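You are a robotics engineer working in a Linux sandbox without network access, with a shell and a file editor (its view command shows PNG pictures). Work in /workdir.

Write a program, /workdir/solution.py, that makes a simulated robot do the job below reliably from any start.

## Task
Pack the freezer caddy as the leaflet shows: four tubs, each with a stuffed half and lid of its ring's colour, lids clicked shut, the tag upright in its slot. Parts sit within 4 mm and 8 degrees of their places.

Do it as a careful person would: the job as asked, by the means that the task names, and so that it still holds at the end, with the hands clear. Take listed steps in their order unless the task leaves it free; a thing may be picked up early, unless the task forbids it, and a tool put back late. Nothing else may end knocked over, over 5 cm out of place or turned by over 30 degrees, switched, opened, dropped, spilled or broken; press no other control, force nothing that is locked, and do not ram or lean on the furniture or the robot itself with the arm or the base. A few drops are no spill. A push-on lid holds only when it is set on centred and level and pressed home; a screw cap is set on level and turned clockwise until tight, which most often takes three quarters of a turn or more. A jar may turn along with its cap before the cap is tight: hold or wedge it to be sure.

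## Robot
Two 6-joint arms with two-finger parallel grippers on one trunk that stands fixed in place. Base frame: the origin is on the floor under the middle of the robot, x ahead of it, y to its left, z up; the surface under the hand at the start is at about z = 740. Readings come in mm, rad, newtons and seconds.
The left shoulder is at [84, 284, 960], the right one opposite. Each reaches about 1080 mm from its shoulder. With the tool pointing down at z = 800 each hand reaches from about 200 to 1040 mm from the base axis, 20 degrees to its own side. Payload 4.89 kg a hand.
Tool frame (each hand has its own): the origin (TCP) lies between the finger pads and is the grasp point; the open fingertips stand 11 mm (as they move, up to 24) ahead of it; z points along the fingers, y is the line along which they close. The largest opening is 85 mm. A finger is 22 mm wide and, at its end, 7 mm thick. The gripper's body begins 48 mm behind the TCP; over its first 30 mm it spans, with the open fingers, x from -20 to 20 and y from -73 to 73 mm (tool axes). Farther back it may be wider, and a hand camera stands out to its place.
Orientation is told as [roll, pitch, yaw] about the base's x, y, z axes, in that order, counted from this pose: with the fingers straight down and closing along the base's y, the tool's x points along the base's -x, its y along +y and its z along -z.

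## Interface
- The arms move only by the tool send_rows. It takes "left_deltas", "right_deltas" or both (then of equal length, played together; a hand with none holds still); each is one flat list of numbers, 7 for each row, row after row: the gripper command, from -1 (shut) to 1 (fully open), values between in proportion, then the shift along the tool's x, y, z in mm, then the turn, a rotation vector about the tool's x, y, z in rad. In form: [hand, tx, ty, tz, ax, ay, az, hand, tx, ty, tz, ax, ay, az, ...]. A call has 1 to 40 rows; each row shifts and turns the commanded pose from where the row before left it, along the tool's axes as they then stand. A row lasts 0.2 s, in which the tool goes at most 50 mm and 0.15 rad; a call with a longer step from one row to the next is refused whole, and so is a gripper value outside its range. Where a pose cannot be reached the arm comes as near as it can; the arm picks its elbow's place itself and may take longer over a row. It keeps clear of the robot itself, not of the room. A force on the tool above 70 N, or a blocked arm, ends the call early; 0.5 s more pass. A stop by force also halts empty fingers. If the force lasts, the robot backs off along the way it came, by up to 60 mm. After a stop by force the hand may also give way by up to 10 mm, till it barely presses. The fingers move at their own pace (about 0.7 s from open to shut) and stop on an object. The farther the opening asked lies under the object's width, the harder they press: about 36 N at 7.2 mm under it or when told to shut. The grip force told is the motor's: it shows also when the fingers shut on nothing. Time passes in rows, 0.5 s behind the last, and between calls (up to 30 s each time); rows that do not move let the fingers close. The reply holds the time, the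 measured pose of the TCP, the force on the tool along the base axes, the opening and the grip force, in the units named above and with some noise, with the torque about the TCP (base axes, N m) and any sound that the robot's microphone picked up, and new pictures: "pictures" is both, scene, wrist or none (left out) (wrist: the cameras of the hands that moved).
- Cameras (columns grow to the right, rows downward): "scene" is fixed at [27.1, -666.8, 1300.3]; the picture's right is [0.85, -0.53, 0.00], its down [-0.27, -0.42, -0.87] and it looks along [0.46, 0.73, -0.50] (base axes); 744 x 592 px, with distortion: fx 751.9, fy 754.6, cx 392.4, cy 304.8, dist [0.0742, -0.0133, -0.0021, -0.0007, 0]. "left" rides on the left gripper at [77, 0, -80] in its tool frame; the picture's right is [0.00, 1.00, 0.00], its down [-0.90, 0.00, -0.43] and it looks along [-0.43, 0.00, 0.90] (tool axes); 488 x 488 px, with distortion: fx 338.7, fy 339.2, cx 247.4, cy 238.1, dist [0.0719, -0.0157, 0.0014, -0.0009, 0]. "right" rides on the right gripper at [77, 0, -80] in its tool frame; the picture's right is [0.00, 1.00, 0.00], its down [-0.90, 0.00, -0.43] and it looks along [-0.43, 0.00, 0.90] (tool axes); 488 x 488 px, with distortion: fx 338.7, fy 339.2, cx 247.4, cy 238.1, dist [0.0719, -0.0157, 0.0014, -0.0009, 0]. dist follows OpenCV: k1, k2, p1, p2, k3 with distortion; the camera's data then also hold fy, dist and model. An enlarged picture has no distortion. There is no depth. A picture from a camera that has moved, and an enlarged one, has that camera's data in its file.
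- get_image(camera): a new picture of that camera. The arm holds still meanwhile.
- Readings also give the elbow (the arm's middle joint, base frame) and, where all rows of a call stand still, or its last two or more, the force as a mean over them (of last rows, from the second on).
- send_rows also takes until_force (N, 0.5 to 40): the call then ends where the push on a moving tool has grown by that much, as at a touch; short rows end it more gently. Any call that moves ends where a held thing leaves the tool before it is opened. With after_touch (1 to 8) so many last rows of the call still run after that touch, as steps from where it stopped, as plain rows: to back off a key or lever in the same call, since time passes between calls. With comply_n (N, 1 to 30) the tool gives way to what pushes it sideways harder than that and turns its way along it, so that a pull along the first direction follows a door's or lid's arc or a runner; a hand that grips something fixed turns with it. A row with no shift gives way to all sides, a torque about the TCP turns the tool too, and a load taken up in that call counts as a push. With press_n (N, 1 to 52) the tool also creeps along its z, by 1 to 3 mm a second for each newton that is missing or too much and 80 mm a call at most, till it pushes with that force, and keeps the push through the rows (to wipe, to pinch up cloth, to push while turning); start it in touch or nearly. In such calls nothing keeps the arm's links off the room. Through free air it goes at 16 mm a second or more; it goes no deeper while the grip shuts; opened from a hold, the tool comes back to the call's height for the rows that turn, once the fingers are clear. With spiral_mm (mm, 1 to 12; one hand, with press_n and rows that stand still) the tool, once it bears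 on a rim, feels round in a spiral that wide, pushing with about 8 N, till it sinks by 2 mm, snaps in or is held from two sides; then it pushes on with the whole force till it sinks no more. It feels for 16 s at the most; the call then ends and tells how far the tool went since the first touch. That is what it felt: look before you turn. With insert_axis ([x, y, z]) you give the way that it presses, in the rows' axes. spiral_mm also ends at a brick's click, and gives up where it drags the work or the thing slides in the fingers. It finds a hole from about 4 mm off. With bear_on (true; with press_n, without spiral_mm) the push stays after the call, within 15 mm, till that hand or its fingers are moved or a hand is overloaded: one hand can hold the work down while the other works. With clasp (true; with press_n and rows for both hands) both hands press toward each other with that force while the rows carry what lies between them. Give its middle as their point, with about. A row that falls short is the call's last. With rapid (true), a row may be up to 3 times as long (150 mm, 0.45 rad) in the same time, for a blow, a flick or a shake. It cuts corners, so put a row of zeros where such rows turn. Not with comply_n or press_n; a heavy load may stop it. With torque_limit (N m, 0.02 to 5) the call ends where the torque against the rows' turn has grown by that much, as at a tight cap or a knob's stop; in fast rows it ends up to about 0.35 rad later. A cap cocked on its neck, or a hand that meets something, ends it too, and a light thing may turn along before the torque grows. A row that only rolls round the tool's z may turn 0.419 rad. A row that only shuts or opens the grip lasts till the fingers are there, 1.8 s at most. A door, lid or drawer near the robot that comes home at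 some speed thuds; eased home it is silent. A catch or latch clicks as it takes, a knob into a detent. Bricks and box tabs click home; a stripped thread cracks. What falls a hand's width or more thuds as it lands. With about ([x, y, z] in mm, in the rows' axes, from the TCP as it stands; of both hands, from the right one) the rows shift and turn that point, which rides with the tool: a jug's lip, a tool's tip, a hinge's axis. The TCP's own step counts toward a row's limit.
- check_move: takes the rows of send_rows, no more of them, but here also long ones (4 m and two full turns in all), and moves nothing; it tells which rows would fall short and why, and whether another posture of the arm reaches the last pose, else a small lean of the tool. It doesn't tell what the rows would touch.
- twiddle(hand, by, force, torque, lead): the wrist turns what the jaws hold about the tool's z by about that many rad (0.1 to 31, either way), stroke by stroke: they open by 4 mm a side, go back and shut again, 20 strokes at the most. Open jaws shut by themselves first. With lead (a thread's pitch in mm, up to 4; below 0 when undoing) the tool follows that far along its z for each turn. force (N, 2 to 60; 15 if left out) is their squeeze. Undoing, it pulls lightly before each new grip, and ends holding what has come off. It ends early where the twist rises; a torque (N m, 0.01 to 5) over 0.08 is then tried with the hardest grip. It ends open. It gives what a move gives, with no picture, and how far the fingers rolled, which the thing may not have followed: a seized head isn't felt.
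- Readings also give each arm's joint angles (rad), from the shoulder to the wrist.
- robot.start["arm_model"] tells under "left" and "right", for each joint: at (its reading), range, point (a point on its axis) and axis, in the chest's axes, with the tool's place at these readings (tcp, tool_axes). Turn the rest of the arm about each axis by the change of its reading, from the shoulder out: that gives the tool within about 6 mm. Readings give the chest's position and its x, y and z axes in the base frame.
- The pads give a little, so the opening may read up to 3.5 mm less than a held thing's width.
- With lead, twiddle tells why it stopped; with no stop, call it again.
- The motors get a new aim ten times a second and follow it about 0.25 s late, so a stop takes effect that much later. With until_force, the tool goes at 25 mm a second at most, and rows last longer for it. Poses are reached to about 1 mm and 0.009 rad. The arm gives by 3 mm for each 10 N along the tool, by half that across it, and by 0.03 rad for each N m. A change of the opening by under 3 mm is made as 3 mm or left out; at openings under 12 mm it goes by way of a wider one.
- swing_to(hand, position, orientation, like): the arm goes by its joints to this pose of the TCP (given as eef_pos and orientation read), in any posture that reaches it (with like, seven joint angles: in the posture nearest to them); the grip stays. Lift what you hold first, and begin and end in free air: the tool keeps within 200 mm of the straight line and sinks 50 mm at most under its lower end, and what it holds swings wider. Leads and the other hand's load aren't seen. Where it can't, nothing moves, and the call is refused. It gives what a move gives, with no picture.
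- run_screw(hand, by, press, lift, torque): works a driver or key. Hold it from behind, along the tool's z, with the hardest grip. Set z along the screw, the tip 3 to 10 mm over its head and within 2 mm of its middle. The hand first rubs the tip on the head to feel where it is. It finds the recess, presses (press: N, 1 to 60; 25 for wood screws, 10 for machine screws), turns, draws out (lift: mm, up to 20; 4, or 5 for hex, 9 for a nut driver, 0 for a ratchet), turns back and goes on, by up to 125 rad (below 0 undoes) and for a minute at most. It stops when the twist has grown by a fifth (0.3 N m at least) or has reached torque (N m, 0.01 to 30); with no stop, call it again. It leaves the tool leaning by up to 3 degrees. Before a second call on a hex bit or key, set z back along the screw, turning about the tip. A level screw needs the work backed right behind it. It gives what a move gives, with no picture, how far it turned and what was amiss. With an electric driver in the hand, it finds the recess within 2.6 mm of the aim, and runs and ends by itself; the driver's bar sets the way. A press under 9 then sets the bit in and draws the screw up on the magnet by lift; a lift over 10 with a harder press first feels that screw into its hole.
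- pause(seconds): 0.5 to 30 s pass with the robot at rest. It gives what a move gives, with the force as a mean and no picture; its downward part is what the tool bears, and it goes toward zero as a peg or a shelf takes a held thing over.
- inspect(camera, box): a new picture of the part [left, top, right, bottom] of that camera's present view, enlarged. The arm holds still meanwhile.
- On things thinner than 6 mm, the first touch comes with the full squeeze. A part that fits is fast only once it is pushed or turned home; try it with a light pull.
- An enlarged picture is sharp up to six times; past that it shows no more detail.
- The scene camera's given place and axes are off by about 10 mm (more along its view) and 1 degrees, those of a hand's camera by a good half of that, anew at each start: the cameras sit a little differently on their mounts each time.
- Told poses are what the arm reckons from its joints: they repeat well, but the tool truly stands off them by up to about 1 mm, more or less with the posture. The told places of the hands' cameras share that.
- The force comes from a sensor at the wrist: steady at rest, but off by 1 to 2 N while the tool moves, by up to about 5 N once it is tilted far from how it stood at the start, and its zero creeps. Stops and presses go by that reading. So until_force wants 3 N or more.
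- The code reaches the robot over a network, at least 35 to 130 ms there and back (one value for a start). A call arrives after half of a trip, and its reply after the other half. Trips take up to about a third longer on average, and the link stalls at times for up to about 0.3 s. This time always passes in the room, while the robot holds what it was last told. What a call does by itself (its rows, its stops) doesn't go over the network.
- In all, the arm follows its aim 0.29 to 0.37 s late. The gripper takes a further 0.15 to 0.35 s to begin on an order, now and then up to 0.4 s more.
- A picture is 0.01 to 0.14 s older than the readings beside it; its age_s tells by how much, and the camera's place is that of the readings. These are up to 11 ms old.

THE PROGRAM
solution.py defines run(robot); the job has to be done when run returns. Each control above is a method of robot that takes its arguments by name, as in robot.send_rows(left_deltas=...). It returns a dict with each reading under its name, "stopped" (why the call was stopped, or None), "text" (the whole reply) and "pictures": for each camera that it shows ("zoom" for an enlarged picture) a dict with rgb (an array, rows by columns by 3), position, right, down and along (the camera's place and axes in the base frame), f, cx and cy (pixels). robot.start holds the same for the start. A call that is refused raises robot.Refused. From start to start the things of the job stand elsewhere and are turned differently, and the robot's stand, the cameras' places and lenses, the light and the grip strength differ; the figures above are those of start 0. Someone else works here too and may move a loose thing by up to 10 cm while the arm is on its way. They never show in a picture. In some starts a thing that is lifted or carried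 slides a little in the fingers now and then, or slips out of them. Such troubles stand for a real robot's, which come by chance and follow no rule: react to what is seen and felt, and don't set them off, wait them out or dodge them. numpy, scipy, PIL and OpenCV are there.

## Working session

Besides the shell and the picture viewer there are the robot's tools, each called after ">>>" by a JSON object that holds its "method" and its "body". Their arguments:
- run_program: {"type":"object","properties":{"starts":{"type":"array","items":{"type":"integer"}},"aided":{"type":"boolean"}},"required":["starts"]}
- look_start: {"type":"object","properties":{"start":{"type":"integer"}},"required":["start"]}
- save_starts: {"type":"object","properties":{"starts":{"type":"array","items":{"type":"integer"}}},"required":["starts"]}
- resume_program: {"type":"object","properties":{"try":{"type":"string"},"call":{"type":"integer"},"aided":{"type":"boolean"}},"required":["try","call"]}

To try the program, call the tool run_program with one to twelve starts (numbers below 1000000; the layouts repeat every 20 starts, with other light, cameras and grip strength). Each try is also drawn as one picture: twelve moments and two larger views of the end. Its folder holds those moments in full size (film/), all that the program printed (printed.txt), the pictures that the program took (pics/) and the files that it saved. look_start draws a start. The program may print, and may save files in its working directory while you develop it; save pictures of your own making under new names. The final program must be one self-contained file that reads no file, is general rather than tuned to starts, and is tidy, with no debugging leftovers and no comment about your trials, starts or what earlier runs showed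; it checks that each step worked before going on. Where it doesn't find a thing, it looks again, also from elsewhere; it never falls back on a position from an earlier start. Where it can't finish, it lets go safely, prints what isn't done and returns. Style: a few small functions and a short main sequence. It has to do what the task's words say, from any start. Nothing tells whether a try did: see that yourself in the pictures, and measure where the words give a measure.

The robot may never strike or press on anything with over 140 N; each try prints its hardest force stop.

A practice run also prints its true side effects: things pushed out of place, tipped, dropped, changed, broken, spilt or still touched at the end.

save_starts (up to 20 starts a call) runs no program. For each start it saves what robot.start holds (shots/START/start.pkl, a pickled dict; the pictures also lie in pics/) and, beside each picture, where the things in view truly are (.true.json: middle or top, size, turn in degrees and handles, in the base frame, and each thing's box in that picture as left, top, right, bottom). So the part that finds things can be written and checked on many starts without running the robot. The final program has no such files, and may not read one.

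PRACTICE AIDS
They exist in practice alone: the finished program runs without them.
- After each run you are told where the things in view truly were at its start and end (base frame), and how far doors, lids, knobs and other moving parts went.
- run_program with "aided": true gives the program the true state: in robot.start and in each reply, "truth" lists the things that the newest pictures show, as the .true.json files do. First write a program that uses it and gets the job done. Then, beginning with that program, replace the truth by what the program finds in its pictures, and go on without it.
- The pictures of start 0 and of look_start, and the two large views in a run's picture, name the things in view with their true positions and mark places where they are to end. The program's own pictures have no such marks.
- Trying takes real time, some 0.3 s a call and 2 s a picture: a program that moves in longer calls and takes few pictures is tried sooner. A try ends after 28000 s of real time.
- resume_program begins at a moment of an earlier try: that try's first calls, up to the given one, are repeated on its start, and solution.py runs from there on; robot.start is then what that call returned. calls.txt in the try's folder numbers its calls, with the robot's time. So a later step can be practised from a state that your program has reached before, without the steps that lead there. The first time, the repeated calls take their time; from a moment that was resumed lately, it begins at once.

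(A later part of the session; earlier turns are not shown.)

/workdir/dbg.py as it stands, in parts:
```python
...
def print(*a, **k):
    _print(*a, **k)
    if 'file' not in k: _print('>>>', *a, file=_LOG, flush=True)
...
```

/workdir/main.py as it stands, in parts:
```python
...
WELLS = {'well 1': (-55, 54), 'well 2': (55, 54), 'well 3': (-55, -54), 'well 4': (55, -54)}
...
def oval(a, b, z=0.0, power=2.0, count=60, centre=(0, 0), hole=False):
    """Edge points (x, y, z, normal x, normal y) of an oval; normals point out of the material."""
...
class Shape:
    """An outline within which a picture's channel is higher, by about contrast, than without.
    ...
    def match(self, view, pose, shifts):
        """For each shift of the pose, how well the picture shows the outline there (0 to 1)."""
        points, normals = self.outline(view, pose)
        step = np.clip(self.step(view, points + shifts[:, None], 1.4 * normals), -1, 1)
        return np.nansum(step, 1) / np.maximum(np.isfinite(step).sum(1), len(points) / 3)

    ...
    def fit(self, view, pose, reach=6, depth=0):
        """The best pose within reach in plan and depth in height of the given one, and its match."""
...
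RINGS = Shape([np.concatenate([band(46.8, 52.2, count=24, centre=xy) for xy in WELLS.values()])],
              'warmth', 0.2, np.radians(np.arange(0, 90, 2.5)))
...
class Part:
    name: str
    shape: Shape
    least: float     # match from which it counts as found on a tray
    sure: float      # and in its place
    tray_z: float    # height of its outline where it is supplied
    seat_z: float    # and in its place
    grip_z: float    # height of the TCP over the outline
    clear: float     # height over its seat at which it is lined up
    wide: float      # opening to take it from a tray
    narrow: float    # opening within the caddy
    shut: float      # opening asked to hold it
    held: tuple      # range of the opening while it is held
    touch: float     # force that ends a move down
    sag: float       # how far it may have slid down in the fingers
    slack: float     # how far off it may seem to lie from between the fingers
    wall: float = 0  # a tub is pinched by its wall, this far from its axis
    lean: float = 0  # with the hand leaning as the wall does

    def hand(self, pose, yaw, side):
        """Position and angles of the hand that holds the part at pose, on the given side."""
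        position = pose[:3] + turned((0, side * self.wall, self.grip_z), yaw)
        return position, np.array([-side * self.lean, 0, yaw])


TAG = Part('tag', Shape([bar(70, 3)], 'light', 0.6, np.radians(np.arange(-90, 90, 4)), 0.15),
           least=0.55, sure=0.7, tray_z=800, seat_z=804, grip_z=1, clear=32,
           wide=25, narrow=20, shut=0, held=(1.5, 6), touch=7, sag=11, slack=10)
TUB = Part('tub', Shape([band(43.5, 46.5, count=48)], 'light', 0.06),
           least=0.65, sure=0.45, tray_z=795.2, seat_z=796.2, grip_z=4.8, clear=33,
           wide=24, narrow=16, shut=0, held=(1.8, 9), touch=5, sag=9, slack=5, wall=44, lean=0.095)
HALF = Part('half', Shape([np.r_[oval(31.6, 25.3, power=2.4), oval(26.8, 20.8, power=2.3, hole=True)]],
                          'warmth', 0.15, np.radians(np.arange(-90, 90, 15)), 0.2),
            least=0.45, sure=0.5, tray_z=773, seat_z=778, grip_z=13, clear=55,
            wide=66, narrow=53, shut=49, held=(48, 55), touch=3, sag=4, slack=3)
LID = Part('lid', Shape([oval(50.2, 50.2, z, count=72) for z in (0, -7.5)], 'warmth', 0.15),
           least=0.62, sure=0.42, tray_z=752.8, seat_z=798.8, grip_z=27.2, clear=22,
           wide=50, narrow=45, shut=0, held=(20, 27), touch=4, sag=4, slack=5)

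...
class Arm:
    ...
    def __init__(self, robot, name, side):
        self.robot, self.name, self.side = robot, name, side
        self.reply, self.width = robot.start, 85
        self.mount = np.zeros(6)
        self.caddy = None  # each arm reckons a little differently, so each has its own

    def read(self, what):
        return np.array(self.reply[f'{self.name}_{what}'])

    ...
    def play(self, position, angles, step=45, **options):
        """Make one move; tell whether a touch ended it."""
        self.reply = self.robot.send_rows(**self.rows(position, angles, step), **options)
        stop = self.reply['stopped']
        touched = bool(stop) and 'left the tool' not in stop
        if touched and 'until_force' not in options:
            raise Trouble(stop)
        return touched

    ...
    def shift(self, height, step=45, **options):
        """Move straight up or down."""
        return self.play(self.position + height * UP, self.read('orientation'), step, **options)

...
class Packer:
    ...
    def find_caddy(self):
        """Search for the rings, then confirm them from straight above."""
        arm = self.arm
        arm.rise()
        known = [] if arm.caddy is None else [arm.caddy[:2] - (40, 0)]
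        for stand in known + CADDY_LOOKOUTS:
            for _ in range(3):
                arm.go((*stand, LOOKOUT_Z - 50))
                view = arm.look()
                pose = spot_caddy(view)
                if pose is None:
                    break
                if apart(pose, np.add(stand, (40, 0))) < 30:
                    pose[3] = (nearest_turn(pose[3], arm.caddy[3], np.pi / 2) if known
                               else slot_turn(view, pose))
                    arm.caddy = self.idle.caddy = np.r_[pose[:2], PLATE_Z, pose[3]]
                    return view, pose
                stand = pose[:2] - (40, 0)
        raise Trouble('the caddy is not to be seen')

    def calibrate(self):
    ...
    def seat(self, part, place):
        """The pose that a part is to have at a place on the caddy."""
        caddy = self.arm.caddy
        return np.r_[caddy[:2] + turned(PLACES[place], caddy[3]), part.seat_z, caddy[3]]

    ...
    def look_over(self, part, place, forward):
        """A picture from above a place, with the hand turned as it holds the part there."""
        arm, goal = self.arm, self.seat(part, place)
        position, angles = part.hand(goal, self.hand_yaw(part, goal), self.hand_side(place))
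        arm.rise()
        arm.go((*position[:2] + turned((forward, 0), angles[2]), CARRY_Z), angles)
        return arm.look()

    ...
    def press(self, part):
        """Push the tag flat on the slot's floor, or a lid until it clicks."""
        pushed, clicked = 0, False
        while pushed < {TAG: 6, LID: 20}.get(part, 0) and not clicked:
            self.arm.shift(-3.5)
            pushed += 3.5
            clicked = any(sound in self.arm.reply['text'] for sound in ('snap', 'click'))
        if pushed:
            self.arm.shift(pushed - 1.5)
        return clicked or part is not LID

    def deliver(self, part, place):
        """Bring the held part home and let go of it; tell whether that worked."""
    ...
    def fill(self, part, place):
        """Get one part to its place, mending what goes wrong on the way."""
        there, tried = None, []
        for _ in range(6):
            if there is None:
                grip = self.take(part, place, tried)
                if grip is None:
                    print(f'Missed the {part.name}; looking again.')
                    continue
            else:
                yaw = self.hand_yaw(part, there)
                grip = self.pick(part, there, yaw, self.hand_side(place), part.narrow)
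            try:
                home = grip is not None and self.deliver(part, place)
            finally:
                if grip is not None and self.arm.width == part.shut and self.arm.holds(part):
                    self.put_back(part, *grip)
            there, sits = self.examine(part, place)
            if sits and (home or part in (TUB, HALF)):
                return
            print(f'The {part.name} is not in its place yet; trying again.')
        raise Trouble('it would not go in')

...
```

```bash
cd /workdir && cat runs/01[0-4]_*/log.txt | grep heard | sed -E 's/^[rl] [0-9.]+ ([^ ]*) .*(heard[^]]*).*/\1 \2/' | sort | uniq -c; grep -h -B3 -A3 "heard" runs/013_start30/log.txt | cut -c1-200 | head -40; sed -n 427,520p runs/014_start54/log.txt | cut -c1-200
```

```text
      2 grip<let_go heard: snap'
     22 press<press heard: snap'
     68 press<set_in heard: snap'
r 375.6 lower<set_in [508.6, 95.5, 827.7] [0.0, -0.004, -0.005] e [-0.2, 0.1, 9.9] F [-0.1, 0.4, 1.4] op 24.0 40.9 ['stopped in row 7 (right hand): the force on the tool changed by as muc']
r 376.7 press<set_in [508.8, 95.6, 827.5] [-0.002, -0.005, -0.007] e [0.2, 0.1, 3.3] F [-0.9, -0.6, 6.8] op 24.0 40.4 
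r 377.8 press<set_in [509.1, 95.8, 827.4] [0.002, -0.005, -0.005] e [0.3, 0.2, 3.4] F [-2.0, 0.3, 15.1] op 24.0 40.8 
r 378.9 press<set_in [509.2, 95.8, 826.1] [0.002, -0.007, -0.005] e [0.1, 0.0, 2.2] F [-2.8, 0.3, 19.1] op 24.0 39.8 ['heard: snap']
r 380.0 press<set_in [508.6, 95.0, 826.7] [0.002, -0.005, -0.005] e [-0.6, -0.8, -8.4] F [1.0, 1.1, 1.4] op 24.0 40.4 
r 381.5 grip<let_go [508.6, 95.0, 826.7] [0.0, 0.004, -0.005] e [0.0, 0.0, 0.0] F [0.0, 0.1, 0.2] op 45.3 0.1 
r 383.2 let_go<place [508.9, 95.0, 850.9] [0.0, 0.002, -0.005] e [0.3, 0.0, -0.8] F [0.0, 0.1, -1.0] op 45.3 0.1 
--
r 409.0 lower<set_in [499.9, -15.3, 826.7] [0.0, 0.0, -0.003] e [0.0, -0.2, 10.9] F [0.2, -0.1, 1.6] op 24.0 40.9 ['stopped in row 7 (right hand): the force on the tool changed by as muc']
r 410.1 press<set_in [500.2, -15.1, 826.4] [0.0, -0.002, -0.003] e [0.3, 0.2, 3.2] F [-0.7, -0.7, 7.4] op 24.0 40.8 
r 411.2 press<set_in [500.7, -14.7, 826.0] [0.0, -0.002, -0.003] e [0.5, 0.4, 3.1] F [-1.6, -1.8, 16.1] op 24.0 40.9 
r 412.2 press<set_in [500.6, -14.5, 824.9] [0.002, -0.003, -0.004] e [-0.1, 0.2, 2.4] F [-2.1, -0.1, 20.7] op 24.0 41.4 ['heard: snap']
r 413.3 press<set_in [500.1, -15.4, 825.2] [0.002, -0.003, -0.004] e [-0.5, -0.9, -8.7] F [0.8, 1.1, 1.0] op 24.0 41.4 
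r 415.0 grip<let_go [500.1, -15.4, 825.1] [0.002, -0.003, -0.004] e [0.0, 0.0, -0.1] F [0.0, -0.1, 0.5] op 45.3 0.1 
r 416.7 let_go<place [500.1, -15.4, 849.6] [0.002, -0.003, -0.004] e [0.0, 0.0, -0.5] F [0.4, -0.2, -0.3] op 45.3 0.0 
--
r 441.7 lower<set_in [400.8, 104.6, 827.2] [-0.002, -0.004, -0.002] e [0.0, 0.3, 9.9] F [-0.1, -0.2, 1.7] op 24.0 40.6 ['stopped in row 7 (right hand): the force on the tool changed by as muc']
r 442.8 press<set_in [400.9, 104.7, 827.0] [-0.002, -0.004, -0.002] e [0.1, 0.1, 3.3] F [-1.1, -1.4, 9.8] op 24.0 40.8 
r 443.9 press<set_in [401.2, 105.1, 826.8] [-0.002, -0.004, -0.002] e [0.3, 0.4, 3.3] F [-1.6, -2.5, 17.0] op 24.0 41.3 
r 444.9 press<set_in [401.0, 104.9, 825.7] [0.0, -0.004, -0.002] e [-0.2, -0.2, 2.4] F [-3.2, -1.7, 21.2] op 24.0 40.3 ['heard: snap']
r 446.0 press<set_in [400.8, 104.3, 825.9] [-0.002, 0.0, -0.002] e [-0.2, -0.6, -8.8] F [0.1, 0.3, 2.8] op 24.0 40.9 
r 447.5 grip<let_go [400.5, 104.1, 825.2] [0.0, -0.002, 0.0] e [-0.3, -0.2, -0.7] F [0.6, -0.2, 0.6] op 45.3 0.0 
r 449.2 let_go<place [400.6, 104.2, 850.2] [0.0, -0.002, 0.0] e [0.1, 0.1, 0.0] F [0.2, 0.3, -0.4] op 45.3 0.0 
--
r 478.0 lower<set_in [392.9, -5.7, 828.0] [-0.001, 0.0, 0.0] e [-0.5, 0.5, 9.1] F [-0.3, -0.1, 1.4] op 24.0 40.6 ['stopped in row 7 (right hand): the force on the tool changed by as muc']
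r 479.1 press<set_in [392.9, -5.6, 827.8] [-0.001, 0.0, 0.0] e [0.0, 0.1, 3.3] F [-1.2, -1.1, 7.9] op 24.0 40.7 
r 480.2 press<set_in [393.1, -5.2, 827.5] [-0.001, 0.0, 0.0] e [0.2, 0.4, 3.2] F [-2.8, -1.6, 17.5] op 24.0 40.6 
r 481.2 press<set_in [392.8, -5.4, 826.4] [0.004, 0.0, 0.0] e [-0.3, -0.2, 2.4] F [-4.7, -1.9, 23.1] op 24.0 41.1 ['heard: snap']
r 482.4 press<set_in [392.9, -5.8, 826.9] [0.007, 0.002, 0.002] e [0.1, -0.4, -8.5] F [-1.0, 1.5, 1.9] op 24.0 40.9 
r 484.0 grip<let_go [392.7, -5.9, 826.3] [0.002, 0.002, 0.002] e [-0.2, -0.1, -0.6] F [0.0, 0.0, 0.3] op 45.3 0.1 
r 485.7 let_go<place [393.2, -6.1, 851.0] [0.002, 0.002, 0.002] e [0.5, -0.2, -0.3] F [-0.1, 0.0, 0.0] op 45.3 0.1 
r 522.5 look_over<aim [537.4, 17.6, 905.2] [-0.003, -0.004, -0.004] e [0.3, -0.7, 0.2] F [0.3, 0.1, -1.0] op 24.2 37.0 
    FIT 98 aim<deliver tub [479.9, 11.4, 796.2] 79.7 d [-2.2, -6.9, 0.0] -0.0 q 0.28
>>> The place for the lid is not where it was; looking again.
r 524.3 find_caddy<aim [505.2, 62.5, 1069.7] [-0.004, 0.002, 0.005] e [0.1, -0.2, -0.3] F [0.6, -0.2, -1.0] op 24.2 36.7 
    FIT 99 find_caddy<aim caddy [438.9, 82.2, 766.3] 79.8 d [0.2, 0.1, 0.3] -0.2 q 0.41
    FIT 99 find_caddy<aim caddy [545.4, 63.0, 764.6] 79.9 d [-1.4, 0.9, 9.6] -0.1 q 0.31
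    FIT 99 find_caddy<aim caddy [545.4, 63.1, 766.5] 79.9 d [0.6, -0.9, -10.5] -0.1 q 0.31
r 528.2 find_caddy<aim [399.3, 82.5, 1070.5] [0.002, -0.004, -0.002] e [0.4, 0.3, 0.5] F [0.9, 0.1, -0.7] op 24.2 36.7 
r 532.2 find_caddy<aim [449.9, 0.4, 1069.2] [0.0, 0.003, 0.0] e [-0.1, 0.4, -0.8] F [0.0, 0.8, -1.2] op 24.2 36.7 
r 536.5 find_caddy<aim [449.3, 199.9, 1069.9] [0.0, 0.003, 0.0] e [-0.7, -0.1, -0.1] F [0.2, 0.5, -1.1] op 24.2 36.7 
    FIT 102 find_caddy<aim caddy [545.4, 62.0, 764.3] 79.7 d [0.7, -1.7, -1.7] -0.3 q 0.43
    FIT 102 find_caddy<aim caddy [545.5, 61.7, 763.8] 79.8 d [-3.2, 4.0, 8.8] -0.2 q 0.42
    FIT 102 find_caddy<aim caddy [545.2, 62.3, 765.2] 79.7 d [4.4, -5.3, -11.8] -0.3 q 0.43
r 540.7 find_caddy<aim [505.2, 61.9, 1070.9] [-0.002, -0.005, 0.0] e [0.0, -0.4, 0.9] F [0.5, 0.7, -0.7] op 24.2 37.0 
    FIT 103 find_caddy<aim caddy [545.0, 63.4, 764.5] 79.8 d [-1.1, -0.6, -1.5] -0.2 q 0.32
    FIT 103 find_caddy<aim caddy [545.0, 63.3, 764.3] 79.8 d [-1.1, 1.3, 9.3] -0.2 q 0.32
    FIT 103 find_caddy<aim caddy [545.0, 63.2, 765.0] 79.8 d [0.8, -0.7, -12.0] -0.2 q 0.33
r 544.9 put_back<fill [484.4, 18.3, 904.7] [0.005, 0.0, 0.0] e [0.3, 0.3, -0.3] F [0.2, 0.0, -1.0] op 24.2 36.7 
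r 546.0 put_back<fill [483.5, 18.3, 870.6] [-0.003, -0.002, 0.0] e [-0.6, 0.3, -0.4] F [0.3, 0.4, -1.0] op 24.2 36.6 
r 547.1 put_back<fill [484.9, 18.2, 871.2] [-0.003, 0.0, 0.0] e [0.8, 0.2, 0.2] F [0.5, 0.1, -0.8] op 24.2 36.3 
r 548.2 put_back<fill [483.9, 18.0, 870.7] [0.005, 0.0, 0.0] e [-0.2, -0.0, -0.3] F [0.7, 0.1, -0.9] op 24.2 36.5 
r 551.0 lower<put_back [483.9, 18.4, 826.2] [0.004, 0.0, 0.0] e [0.0, 0.4, 10.2] F [0.1, 0.3, 2.0] op 24.2 37.1 ['stopped in row 11 (right hand): the force on the tool changed by as mu']
r 552.6 grip<let_go [483.9, 18.3, 826.2] [0.004, 0.0, 0.0] e [0.0, -0.1, 0.0] F [0.3, 0.1, 0.8] op 45.6 0.0 
r 554.3 let_go<put_back [484.1, 18.3, 851.4] [0.004, 0.0, 0.0] e [0.2, 0.0, 0.2] F [0.8, 0.2, -0.1] op 45.6 0.0 
r 555.6 rise<let_go [483.5, 18.1, 891.1] [0.005, 0.004, 0.0] e [-0.6, -0.2, -0.3] F [0.3, 0.5, -0.2] op 45.6 0.0 
>>> Leaving the lid (well 1): its place is not to be seen.
r 556.8 rise<find [483.7, 18.2, 904.8] [0.005, 0.004, 0.0] e [0.2, 0.1, -0.2] F [0.8, 0.5, -0.1] op 45.6 0.1 
r 559.4 find<take [464.9, -266.9, 1120.3] [0.0, -0.002, 0.002] e [-0.1, -0.1, 0.3] F [0.9, 0.0, 0.0] op 45.6 0.0 
    FIT 104 find<take lid [584.9, -171.6, 752.8] -0.0 d [0.9, 2.0, 0.0] -0.0 q 1.0
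    FIT 104 find<take lid [587.4, -295.4, 752.8] 0.0 d [2.0, -0.4, 0.0] 0.0 q 1.0
r 562.1 pick<pick [584.7, -171.8, 845.2] [-0.003, -0.001, 0.002] e [-0.2, -0.2, 0.2] F [-0.1, 0.0, 0.3] op 50.3 0.0 
    FIT 105 pick<pick lid [584.9, -170.3, 752.8] -0.0 d [0.1, 1.2, 0.0] -0.0 q 1.0
r 563.3 pick<pick [584.8, -170.1, 814.9] [-0.003, -0.001, 0.002] e [-0.1, 0.2, -0.1] F [0.4, 0.1, 0.2] op 50.3 0.0 
r 565.6 lower<pick [585.2, -169.9, 780.0] [-0.003, -0.003, 0.002] e [0.4, 0.2, 0.0] F [0.3, -0.3, 0.3] op 50.3 0.0 
    FIT 106 pick<pick lid [584.8, -170.2, 752.8] -0.0 d [-0.1, 0.1, 0.0] -0.0 q 0.82
r 567.9 grip<pick [585.2, -169.9, 780.1] [-0.001, -0.003, 0.002] e [0.0, 0.0, 0.1] F [0.2, 0.3, 0.1] op 24.2 36.5 
r 570.1 pick<pick [585.1, -170.3, 844.1] [-0.004, 0.005, 0.002] e [-0.1, -0.4, -1.0] F [0.4, 0.4, -0.2] op 24.2 37.3 
r 571.6 rise<look_over [585.0, -170.9, 905.2] [-0.004, 0.004, 0.002] e [-0.1, -0.6, 0.2] F [0.1, 0.1, -0.5] op 24.2 37.1 
r 573.9 look_over<aim [558.2, 127.7, 906.6] [0.005, 0.0, -0.009] e [1.6, 0.8, 1.6] F [0.3, 0.2, 0.3] op 24.2 36.6 
    FIT 107 aim<deliver tub [502.9, 125.6, 796.2] 79.8 d [1.3, -1.3, 0.0] -0.0 q 0.65
r 575.4 line_up<deliver [503.5, 124.9, 880.1] [-0.002, -0.004, 0.0] e [0.6, -0.7, 0.1] F [0.8, 0.5, -0.4] op 24.2 36.3 
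r 576.5 line_up<deliver [502.3, 125.8, 848.0] [0.002, 0.003, 0.0] e [-0.6, 0.2, 0.0] F [0.0, 0.7, -0.1] op 24.2 36.0 
r 577.7 line_up<deliver [502.3, 125.8, 847.9] [0.002, 0.003, 0.0] e [-0.6, 0.2, -0.1] F [0.2, 0.6, -0.1] op 24.2 37.1 
r 578.8 line_up<deliver [503.5, 124.9, 848.2] [-0.005, -0.007, 0.0] e [0.6, -0.7, 0.2] F [-0.1, 0.7, 0.1] op 24.2 36.4 
r 579.9 line_up<deliver [503.5, 126.0, 848.0] [0.002, 0.003, 0.0] e [0.6, 0.4, 0.0] F [0.0, -0.1, 0.1] op 24.2 37.4 
    FIT 108 line_up<deliver lid [502.6, 125.6, 821.3] 79.8 d [-0.3, 0.0, 0.5] -0.0 q 0.75
r 582.1 lower<set_in [502.8, 125.7, 827.5] [0.002, 0.002, 0.0] e [-0.7, -0.3, 9.5] F [0.5, 0.1, 1.8] op 24.2 36.7 ['stopped in row 7 (right hand): the force on the tool changed by as muc']
r 583.3 press<press [503.0, 125.9, 827.2] [0.0, 0.0, 0.0] e [0.2, 0.2, 3.2] F [-0.4, -0.4, 6.2] op 24.2 37.1 
r 584.4 press<press [503.4, 126.3, 826.9] [0.0, 0.0, 0.0] e [0.4, 0.4, 3.2] F [-1.1, -1.4, 14.8] op 24.2 36.2 
r 585.5 press<press [503.7, 126.8, 826.7] [0.002, -0.002, 0.0] e [0.3, 0.5, 3.3] F [-0.8, -2.2, 20.5] op 24.2 36.4 
r 586.7 press<press [504.1, 126.7, 825.6] [0.004, -0.002, 0.0] e [0.4, -0.1, 2.4] F [-2.0, -1.7, 25.3] op 24.2 36.7 ['heard: snap']
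r 587.8 press<press [503.2, 126.1, 826.1] [0.004, -0.002, 0.002] e [-0.9, -0.6, -12.0] F [1.4, 1.7, 1.2] op 24.2 36.8 
r 589.3 grip<let_go [502.8, 125.7, 825.8] [0.003, 0.004, 0.002] e [-0.4, -0.4, -0.3] F [0.6, 0.9, 0.2] op 45.6 0.0 
r 591.0 let_go<deliver [502.6, 125.7, 850.9] [0.003, 0.004, 0.002] e [-0.2, 0.0, 0.1] F [0.6, -0.3, -0.4] op 45.6 0.0 
r 592.4 rise<let_go [502.9, 125.7, 890.2] [0.003, 0.004, 0.002] e [0.3, 0.0, -0.7] F [0.0, 0.3, -0.1] op 45.6 0.1 
r 593.5 rise<look_over [502.9, 125.9, 905.1] [0.003, 0.004, 0.002] e [0.0, 0.2, 0.1] F [0.1, 0.2, -0.1] op 45.6 0.1 
r 594.6 look_over<examine [511.2, 127.2, 905.1] [0.003, 0.004, 0.002] e [-0.4, 0.3, 0.1] F [-0.2, 0.6, -0.1] op 45.6 0.0 
    FIT 109 examine<examine lid [502.4, 125.4, 798.8] 79.8 d [0.9, -1.5, 0.0] 0.0 q 0.75
r 597.9 find<take [464.3, -266.5, 1121.0] [-0.002, -0.005, 0.002] e [-0.7, 0.3, 1.0] F [-0.1, 0.5, -0.1] op 45.6 0.1 
    FIT 110 find<take lid [586.9, -295.4, 752.8] -0.0 d [0.8, -0.7, 0.0] -0.0 q 1.0
r 600.4 pick<pick [586.6, -295.6, 845.6] [-0.002, 0.002, 0.002] e [-0.3, -0.2, 0.6] F [0.3, 0.1, 0.0] op 50.3 0.2 
    FIT 111 pick<pick lid [587.4, -294.2, 752.8] -0.0 d [0.5, 1.2, 0.0] 0.0 q 1.0
r 601.6 pick<pick [587.8, -294.2, 814.7] [-0.002, 0.0, -0.007] e [0.4, -0.0, -0.3] F [0.1, 0.2, 0.4] op 50.3 0.1 
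r 603.9 lower<pick [587.8, -294.3, 779.8] [-0.002, 0.0, -0.007] e [0.0, -0.1, -0.2] F [0.5, 0.3, 0.5] op 50.3 0.0 
    FIT 112 pick<pick lid [587.1, -294.3, 752.8] -0.0 d [-0.3, -0.1, 0.0] -0.0 q 0.82
r 605.7 grip<pick [587.8, -294.3, 779.9] [0.0, 0.0, -0.007] e [0.0, 0.0, 0.1] F [0.2, 0.7, 0.7] op 24.2 36.9 
r 607.8 pick<pick [588.0, -294.5, 844.4] [-0.002, 0.0, -0.007] e [0.2, -0.2, -0.5] F [0.2, 0.1, -0.3] op 24.2 37.0 
>>> INJECT drop lid
r 608.9 pick<take [588.0, -294.3, 824.4] [-0.002, 0.0, -0.007] e [0.0, 0.2, 0.0] F [0.2, 0.1, -0.2] op 24.2 36.4 
r 610.5 grip<pick [588.0, -294.4, 824.4] [-0.002, 0.0, -0.007] e [0.0, -0.1, 0.0] F [0.4, 0.0, 0.4] op 50.3 0.1 
>>> Missed the lid; looking again.
r 612.2 rise<find [588.1, -294.4, 904.9] [-0.002, 0.0, -0.007] e [0.1, 0.0, -0.1] F [-0.1, 0.1, -0.1] op 50.3 0.0 
r 614.3 find<take [463.8, -267.9, 1120.3] [0.005, -0.003, 0.001] e [-1.2, -1.1, 0.3] F [0.5, 0.3, -0.2] op 50.3 0.0 
    FIT 113 find<take lid [586.9, -295.2, 752.8] -0.0 d [0.7, -0.2, 0.0] -0.0 q 1.0
r 616.8 pick<pick [586.7, -294.9, 844.5] [-0.002, 0.002, 0.002] e [-0.2, 0.3, -0.5] F [0.7, 0.2, 0.5] op 50.3 0.0 
    FIT 114 pick<pick lid [587.4, -294.6, 752.8] -0.0 d [0.5, 0.5, 0.0] -0.0 q 1.0
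r 618.0 pick<pick [587.7, -294.7, 815.4] [-0.002, 0.002, 0.002] e [0.3, -0.1, 0.4] F [0.5, 0.5, 0.0] op 50.3 0.0 
r 620.5 lower<pick [587.9, -294.7, 780.6] [-0.002, 0.002, 0.002] e [0.2, 0.0, 0.6] F [-0.1, 0.5, 0.7] op 50.3 0.1 
    FIT 115 pick<pick lid [587.2, -294.7, 752.8] 0.0 d [-0.1, -0.1, 0.0] 0.0 q 0.83
r 622.4 grip<pick [587.9, -294.7, 780.7] [0.0, 0.0, 0.002] e [0.0, 0.0, 0.1] F [0.2, 0.5, 0.6] op 24.2 36.7 
r 624.5 pick<pick [587.5, -295.1, 844.6] [-0.002, 0.002, 0.002] e [-0.4, -0.4, -1.1] F [0.1, 0.1, -0.7] op 24.2 37.2 
r 626.0 rise<look_over [587.6, -295.1, 905.2] [-0.002, 0.002, 0.002] e [0.1, 0.0, 0.2] F [-0.2, 0.2, 0.1] op 24.2 37.0 
r 628.3 look_over<aim [643.5, 0.0, 905.4] [0.002, -0.003, 0.002] e [0.1, 0.4, 0.4] F [-0.2, 0.4, 0.0] op 24.2 36.5 
    FIT 116 aim<deliver tub [589.3, -0.3, 796.2] 79.8 d [0.9, 0.1, 0.0] 0.0 q 0.74
r 629.8 line_up<deliver [590.0, 0.0, 880.1] [0.0, 0.002, -0.007] e [0.7, 0.3, 0.1] F [0.7, 0.7, -0.5] op 24.2 36.7 
r 630.9 line_up<deliver [589.3, -0.3, 847.8] [0.0, -0.004, 0.0] e [0.0, 0.0, -0.2] F [0.1, 0.5, -0.1] op 24.2 37.0 
    FIT 117 line_up<deliver lid [588.7, -0.7, 821.2] 79.8 d [-0.6, -0.4, 0.4] -0.0 q 0.77
r 633.1 lower<set_in [589.1, -0.3, 827.5] [0.0, -0.002, 0.0] e [-0.2, 0.0, 9.7] F [0.4, -0.1, 1.4] op 24.2 37.2 ['stopped in row 7 (right hand): the force on the tool changed by as muc']
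r 634.2 press<press [589.3, -0.2, 827.3] [0.0, -0.002, 0.0] e [0.2, 0.1, 3.3] F [-0.4, 0.0, 8.7] op 24.2 36.7 
r 635.4 press<press [590.1, -0.0, 827.2] [0.002, -0.004, 0.002] e [0.8, 0.2, 3.4] F [-1.3, 0.3, 15.0] op 24.2 36.5 
r 636.5 press<press [589.6, -0.0, 826.1] [0.0, -0.005, 0.0] e [-0.5, 0.0, 2.4] F [-0.6, -1.3, 19.6] op 24.2 37.0 ['heard: snap']
r 637.6 press<press [589.3, -0.5, 826.3] [0.002, -0.007, 0.002] e [-0.3, -0.5, -8.8] F [2.2, 1.8, 2.9] op 24.2 36.8 
r 639.2 grip<let_go [589.1, -0.5, 825.8] [0.002, 0.002, 0.002] e [-0.2, 0.0, -0.5] F [0.5, 0.8, -0.1] op 45.6 0.0 
r 640.9 let_go<deliver [589.3, -0.6, 850.6] [0.002, 0.002, 0.002] e [0.2, -0.1, -0.2] F [0.2, 0.1, 0.0] op 45.6 0.1 
```

```bash
cd /workdir && cp main.py my/main_v2.py && python3 - <<'EOF'
s = open('main.py').read()
def rep(a, b):
    global s
    assert s.count(a) == 1, (s.count(a), a)
    s = s.replace(a, b)

rep("""        self.caddy = None  # each arm reckons a little differently, so each has its own
""", """        self.caddy = None  # each arm reckons a little differently, so each has its own
        self.clicked = False
""")
rep("""        stop = self.reply['stopped']
        touched""", """        self.clicked |= any(sound in self.reply['text'] for sound in ('snap', 'click'))
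        stop = self.reply['stopped']
        touched""")
rep("""        pushed, clicked = 0, False
        while pushed < {TAG: 6, LID: 20}.get(part, 0) and not clicked:
            self.arm.shift(-3.5)
            pushed += 3.5
            clicked = any(sound in self.arm.reply['text'] for sound in ('snap', 'click'))
        if pushed:
            self.arm.shift(pushed - 1.5)
        return clicked or part is not LID
""", """        arm, pushed = self.arm, 0
        while pushed < part.push and not arm.clicked:
            arm.shift(-3.5)
            pushed += 3.5
        if pushed:
            arm.shift(pushed - 1.5)
        return arm.clicked or part is not LID
""")
rep("""    wall: float = 0  # a tub""", """    push: float = 0  # how far the hand is sent on after the touch, at most
    wall: float = 0  # a tub""")
rep("touch=7, sag=11, slack=10)", "touch=7, sag=11, slack=10, push=6)")
rep("touch=4, sag=4, slack=5)", "touch=4, sag=4, slack=5, push=20)")
rep("""        for _ in range(3):
            view = self.look_over(part, place, 55)
            if part in (TAG, TUB):
                caddy, score = RINGS.fit(view, arm.caddy)
                if score > 0.3:
                    arm.caddy = caddy
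                    return self.seat(part, place)
            else:
                tub, score = TUB.shape.fit(view, self.seat(TUB, place))
                if score > 0.38:
                    return np.r_[tub[:2], part.seat_z, arm.caddy[3]]
            print(f'The place for the {part.name} is not where it was; looking again.')
            self.find_caddy()
""", """        for attempt in range(3):
            if attempt:
                print(f'The place for the {part.name} is not where it was; looking again.')
                self.find_caddy()
            for forward in (55, 68):
                view = self.look_over(part, place, forward)
                if part in (TAG, TUB):
                    caddy, score = RINGS.fit(view, arm.caddy)
                    if score > 0.3:
                        arm.caddy = caddy
                        return self.seat(part, place)
                else:
                    tub, score = TUB.shape.fit(view, self.seat(TUB, place))
                    if score > 0.38:
                        return np.r_[tub[:2], part.seat_z, arm.caddy[3]]
""")
rep("""            try:
                home = grip is not None and self.deliver(part, place)
""", """            self.arm.clicked = False
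            try:
                home = grip is not None and self.deliver(part, place)
""")
rep("""            if sits and (home or part in (TUB, HALF)):""", """            if sits and (home or self.arm.clicked or part in (TUB, HALF)):""")
open('main.py', 'w').write(s)
EOF
awk 'length > 100 {print FILENAME": "FNR": "length": "$0}' main.py
```

```text
main.py: 148: 101:         """The outline's points that have an edge within reach, their normals, the edges' offsets."""
main.py: 158: 101:         """The best pose within reach in plan and depth in height of the given one, and its match."""
main.py: 223: 101:     """The pose of the four rings, or None; its height takes up the camera's error along its view."""
main.py: 305: 103: HALF = Part('half', Shape([np.r_[oval(31.6, 25.3, power=2.4), oval(26.8, 20.8, power=2.3, hole=True)]],
main.py: 429: 101:         self.undone = [(TAG, 'slot')] + [(part, well) for part in (TUB, HALF, LID) for well in WELLS]
main.py: 656: 102:         """Find a loose part for a place and pick it up; give the hand's pose at the grip, or None."""
```

```bash
cd /workdir && python3 - <<'EOF'
s = open('main.py').read()
def rep(a, b):
    global s
    assert s.count(a) == 1, (s.count(a), a)
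    s = s.replace(a, b)
rep("""        self.clicked |= any(sound in self.reply['text'] for sound in ('snap', 'click'))
""", """        sounds = self.reply['text'].partition('heard:')[2]
        self.clicked |= 'snap' in sounds or 'click' in sounds
""")
rep('''"""The outline's points that have an edge within reach, their normals, the edges' offsets."""''',
    '''"""Outline points that have an edge within reach, their normals and the edges' offsets."""''')
rep('''"""The best pose within reach in plan and depth in height of the given one, and its match."""''',
    '''"""The best pose near the given one (reach in plan, depth in height), and its match."""''')
rep('''"""The pose of the four rings, or None; its height takes up the camera's error along its view."""''',
    '''"""The rings' pose, or None; its height takes up the camera's error along its view."""''')
rep('''HALF = Part('half', Shape([np.r_[oval(31.6, 25.3, power=2.4), oval(26.8, 20.8, power=2.3, hole=True)]],
                          'warmth', 0.15, np.radians(np.arange(-90, 90, 15)), 0.2),
''', '''HALF_RIM = np.r_[oval(31.6, 25.3, power=2.4), oval(26.8, 20.8, power=2.3, hole=True)]
HALF = Part('half', Shape([HALF_RIM], 'warmth', 0.15, np.radians(np.arange(-90, 90, 15)), 0.2),
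''')
rep('''        self.undone = [(TAG, 'slot')] + [(part, well) for part in (TUB, HALF, LID) for well in WELLS]
''', '''        self.undone = [(TAG, 'slot')]
        self.undone += [(part, well) for part in (TUB, HALF, LID) for well in WELLS]
''')
rep('''"""Find a loose part for a place and pick it up; give the hand's pose at the grip, or None."""''',
    '''"""Find and pick up a loose part for a place; give the hand's pose at the grip, or None."""''')
open('main.py', 'w').write(s)
EOF
awk 'length > 100 {print FILENAME": "FNR": "length": "$0}' main.py; python3 -c "import main"; cat main.py dbg.py > solution.py; cat summ.py
```

```text
import sys,re,glob,ast,collections
import numpy as np
for d in sys.argv[1:]:
    L=open(d+'/log.txt').read().split('\n')
    print('==',d)
    q=collections.defaultdict(list); ex=[]; other=[]
    for i,l in enumerate(L):
        m=re.match(r'\s+FIT (\d+) (\S+) (\S+) (\[.*?\]) (\S+) d (\[.*?\]) (\S+) q (\S+)',l)
        if m:
            n,who,name,p,yaw,dd,dy,s=m.groups(); dd=ast.literal_eval(dd); s=float(s); who=who.split('<')[0]
            if who=='pick': who='pick2' if 'lower<pick' in L[i-1] else 'pick1'
            if who in('find','take','find_caddy'): continue
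            q[who,name].append(s)
            if who=='examine': ex.append(f"{name[:2]}:{np.hypot(*dd[:2]):.1f}"+(f"/{float(dy):.0f}" if name in('half','tag') else ''))
            elif np.linalg.norm(dd)>2.6 or (name=='half' and who!='pick1' and abs(float(dy))>3): other.append(f'{i}: {who} {name} d{dd} {dy} q{s}')
        elif 'MOUNT' in l: print(l)
        elif l.startswith('>>>'): other.append(f'{i}: {l}')
        elif 'stopped' in l and 'lower<set_in' not in l or 'short' in l or ('heard' in l and 'press<' not in l): other.append(f'{i}: '+l[:60]+' ... '+l[l.rfind(' op '):])
    print('  min q:',' '.join(f'{a}/{b}={min(v)}' for (a,b),v in q.items()))
    print('  end:',' '.join(ex),'snaps',sum('snap' in l for l in L),'touches',sum('lower<set_in' in l for l in L))
    hf=[float(l.split(' op ')[1].split()[1]) for l in L if ' op ' in l and 49<float(l.split(' op ')[1].split()[0])<52 and ('aim<' in l or 'line_up<' in l)]
    print('  half grip',min(hf,default=0),max(hf,default=0))
    for o in other: print('  ',o)
```

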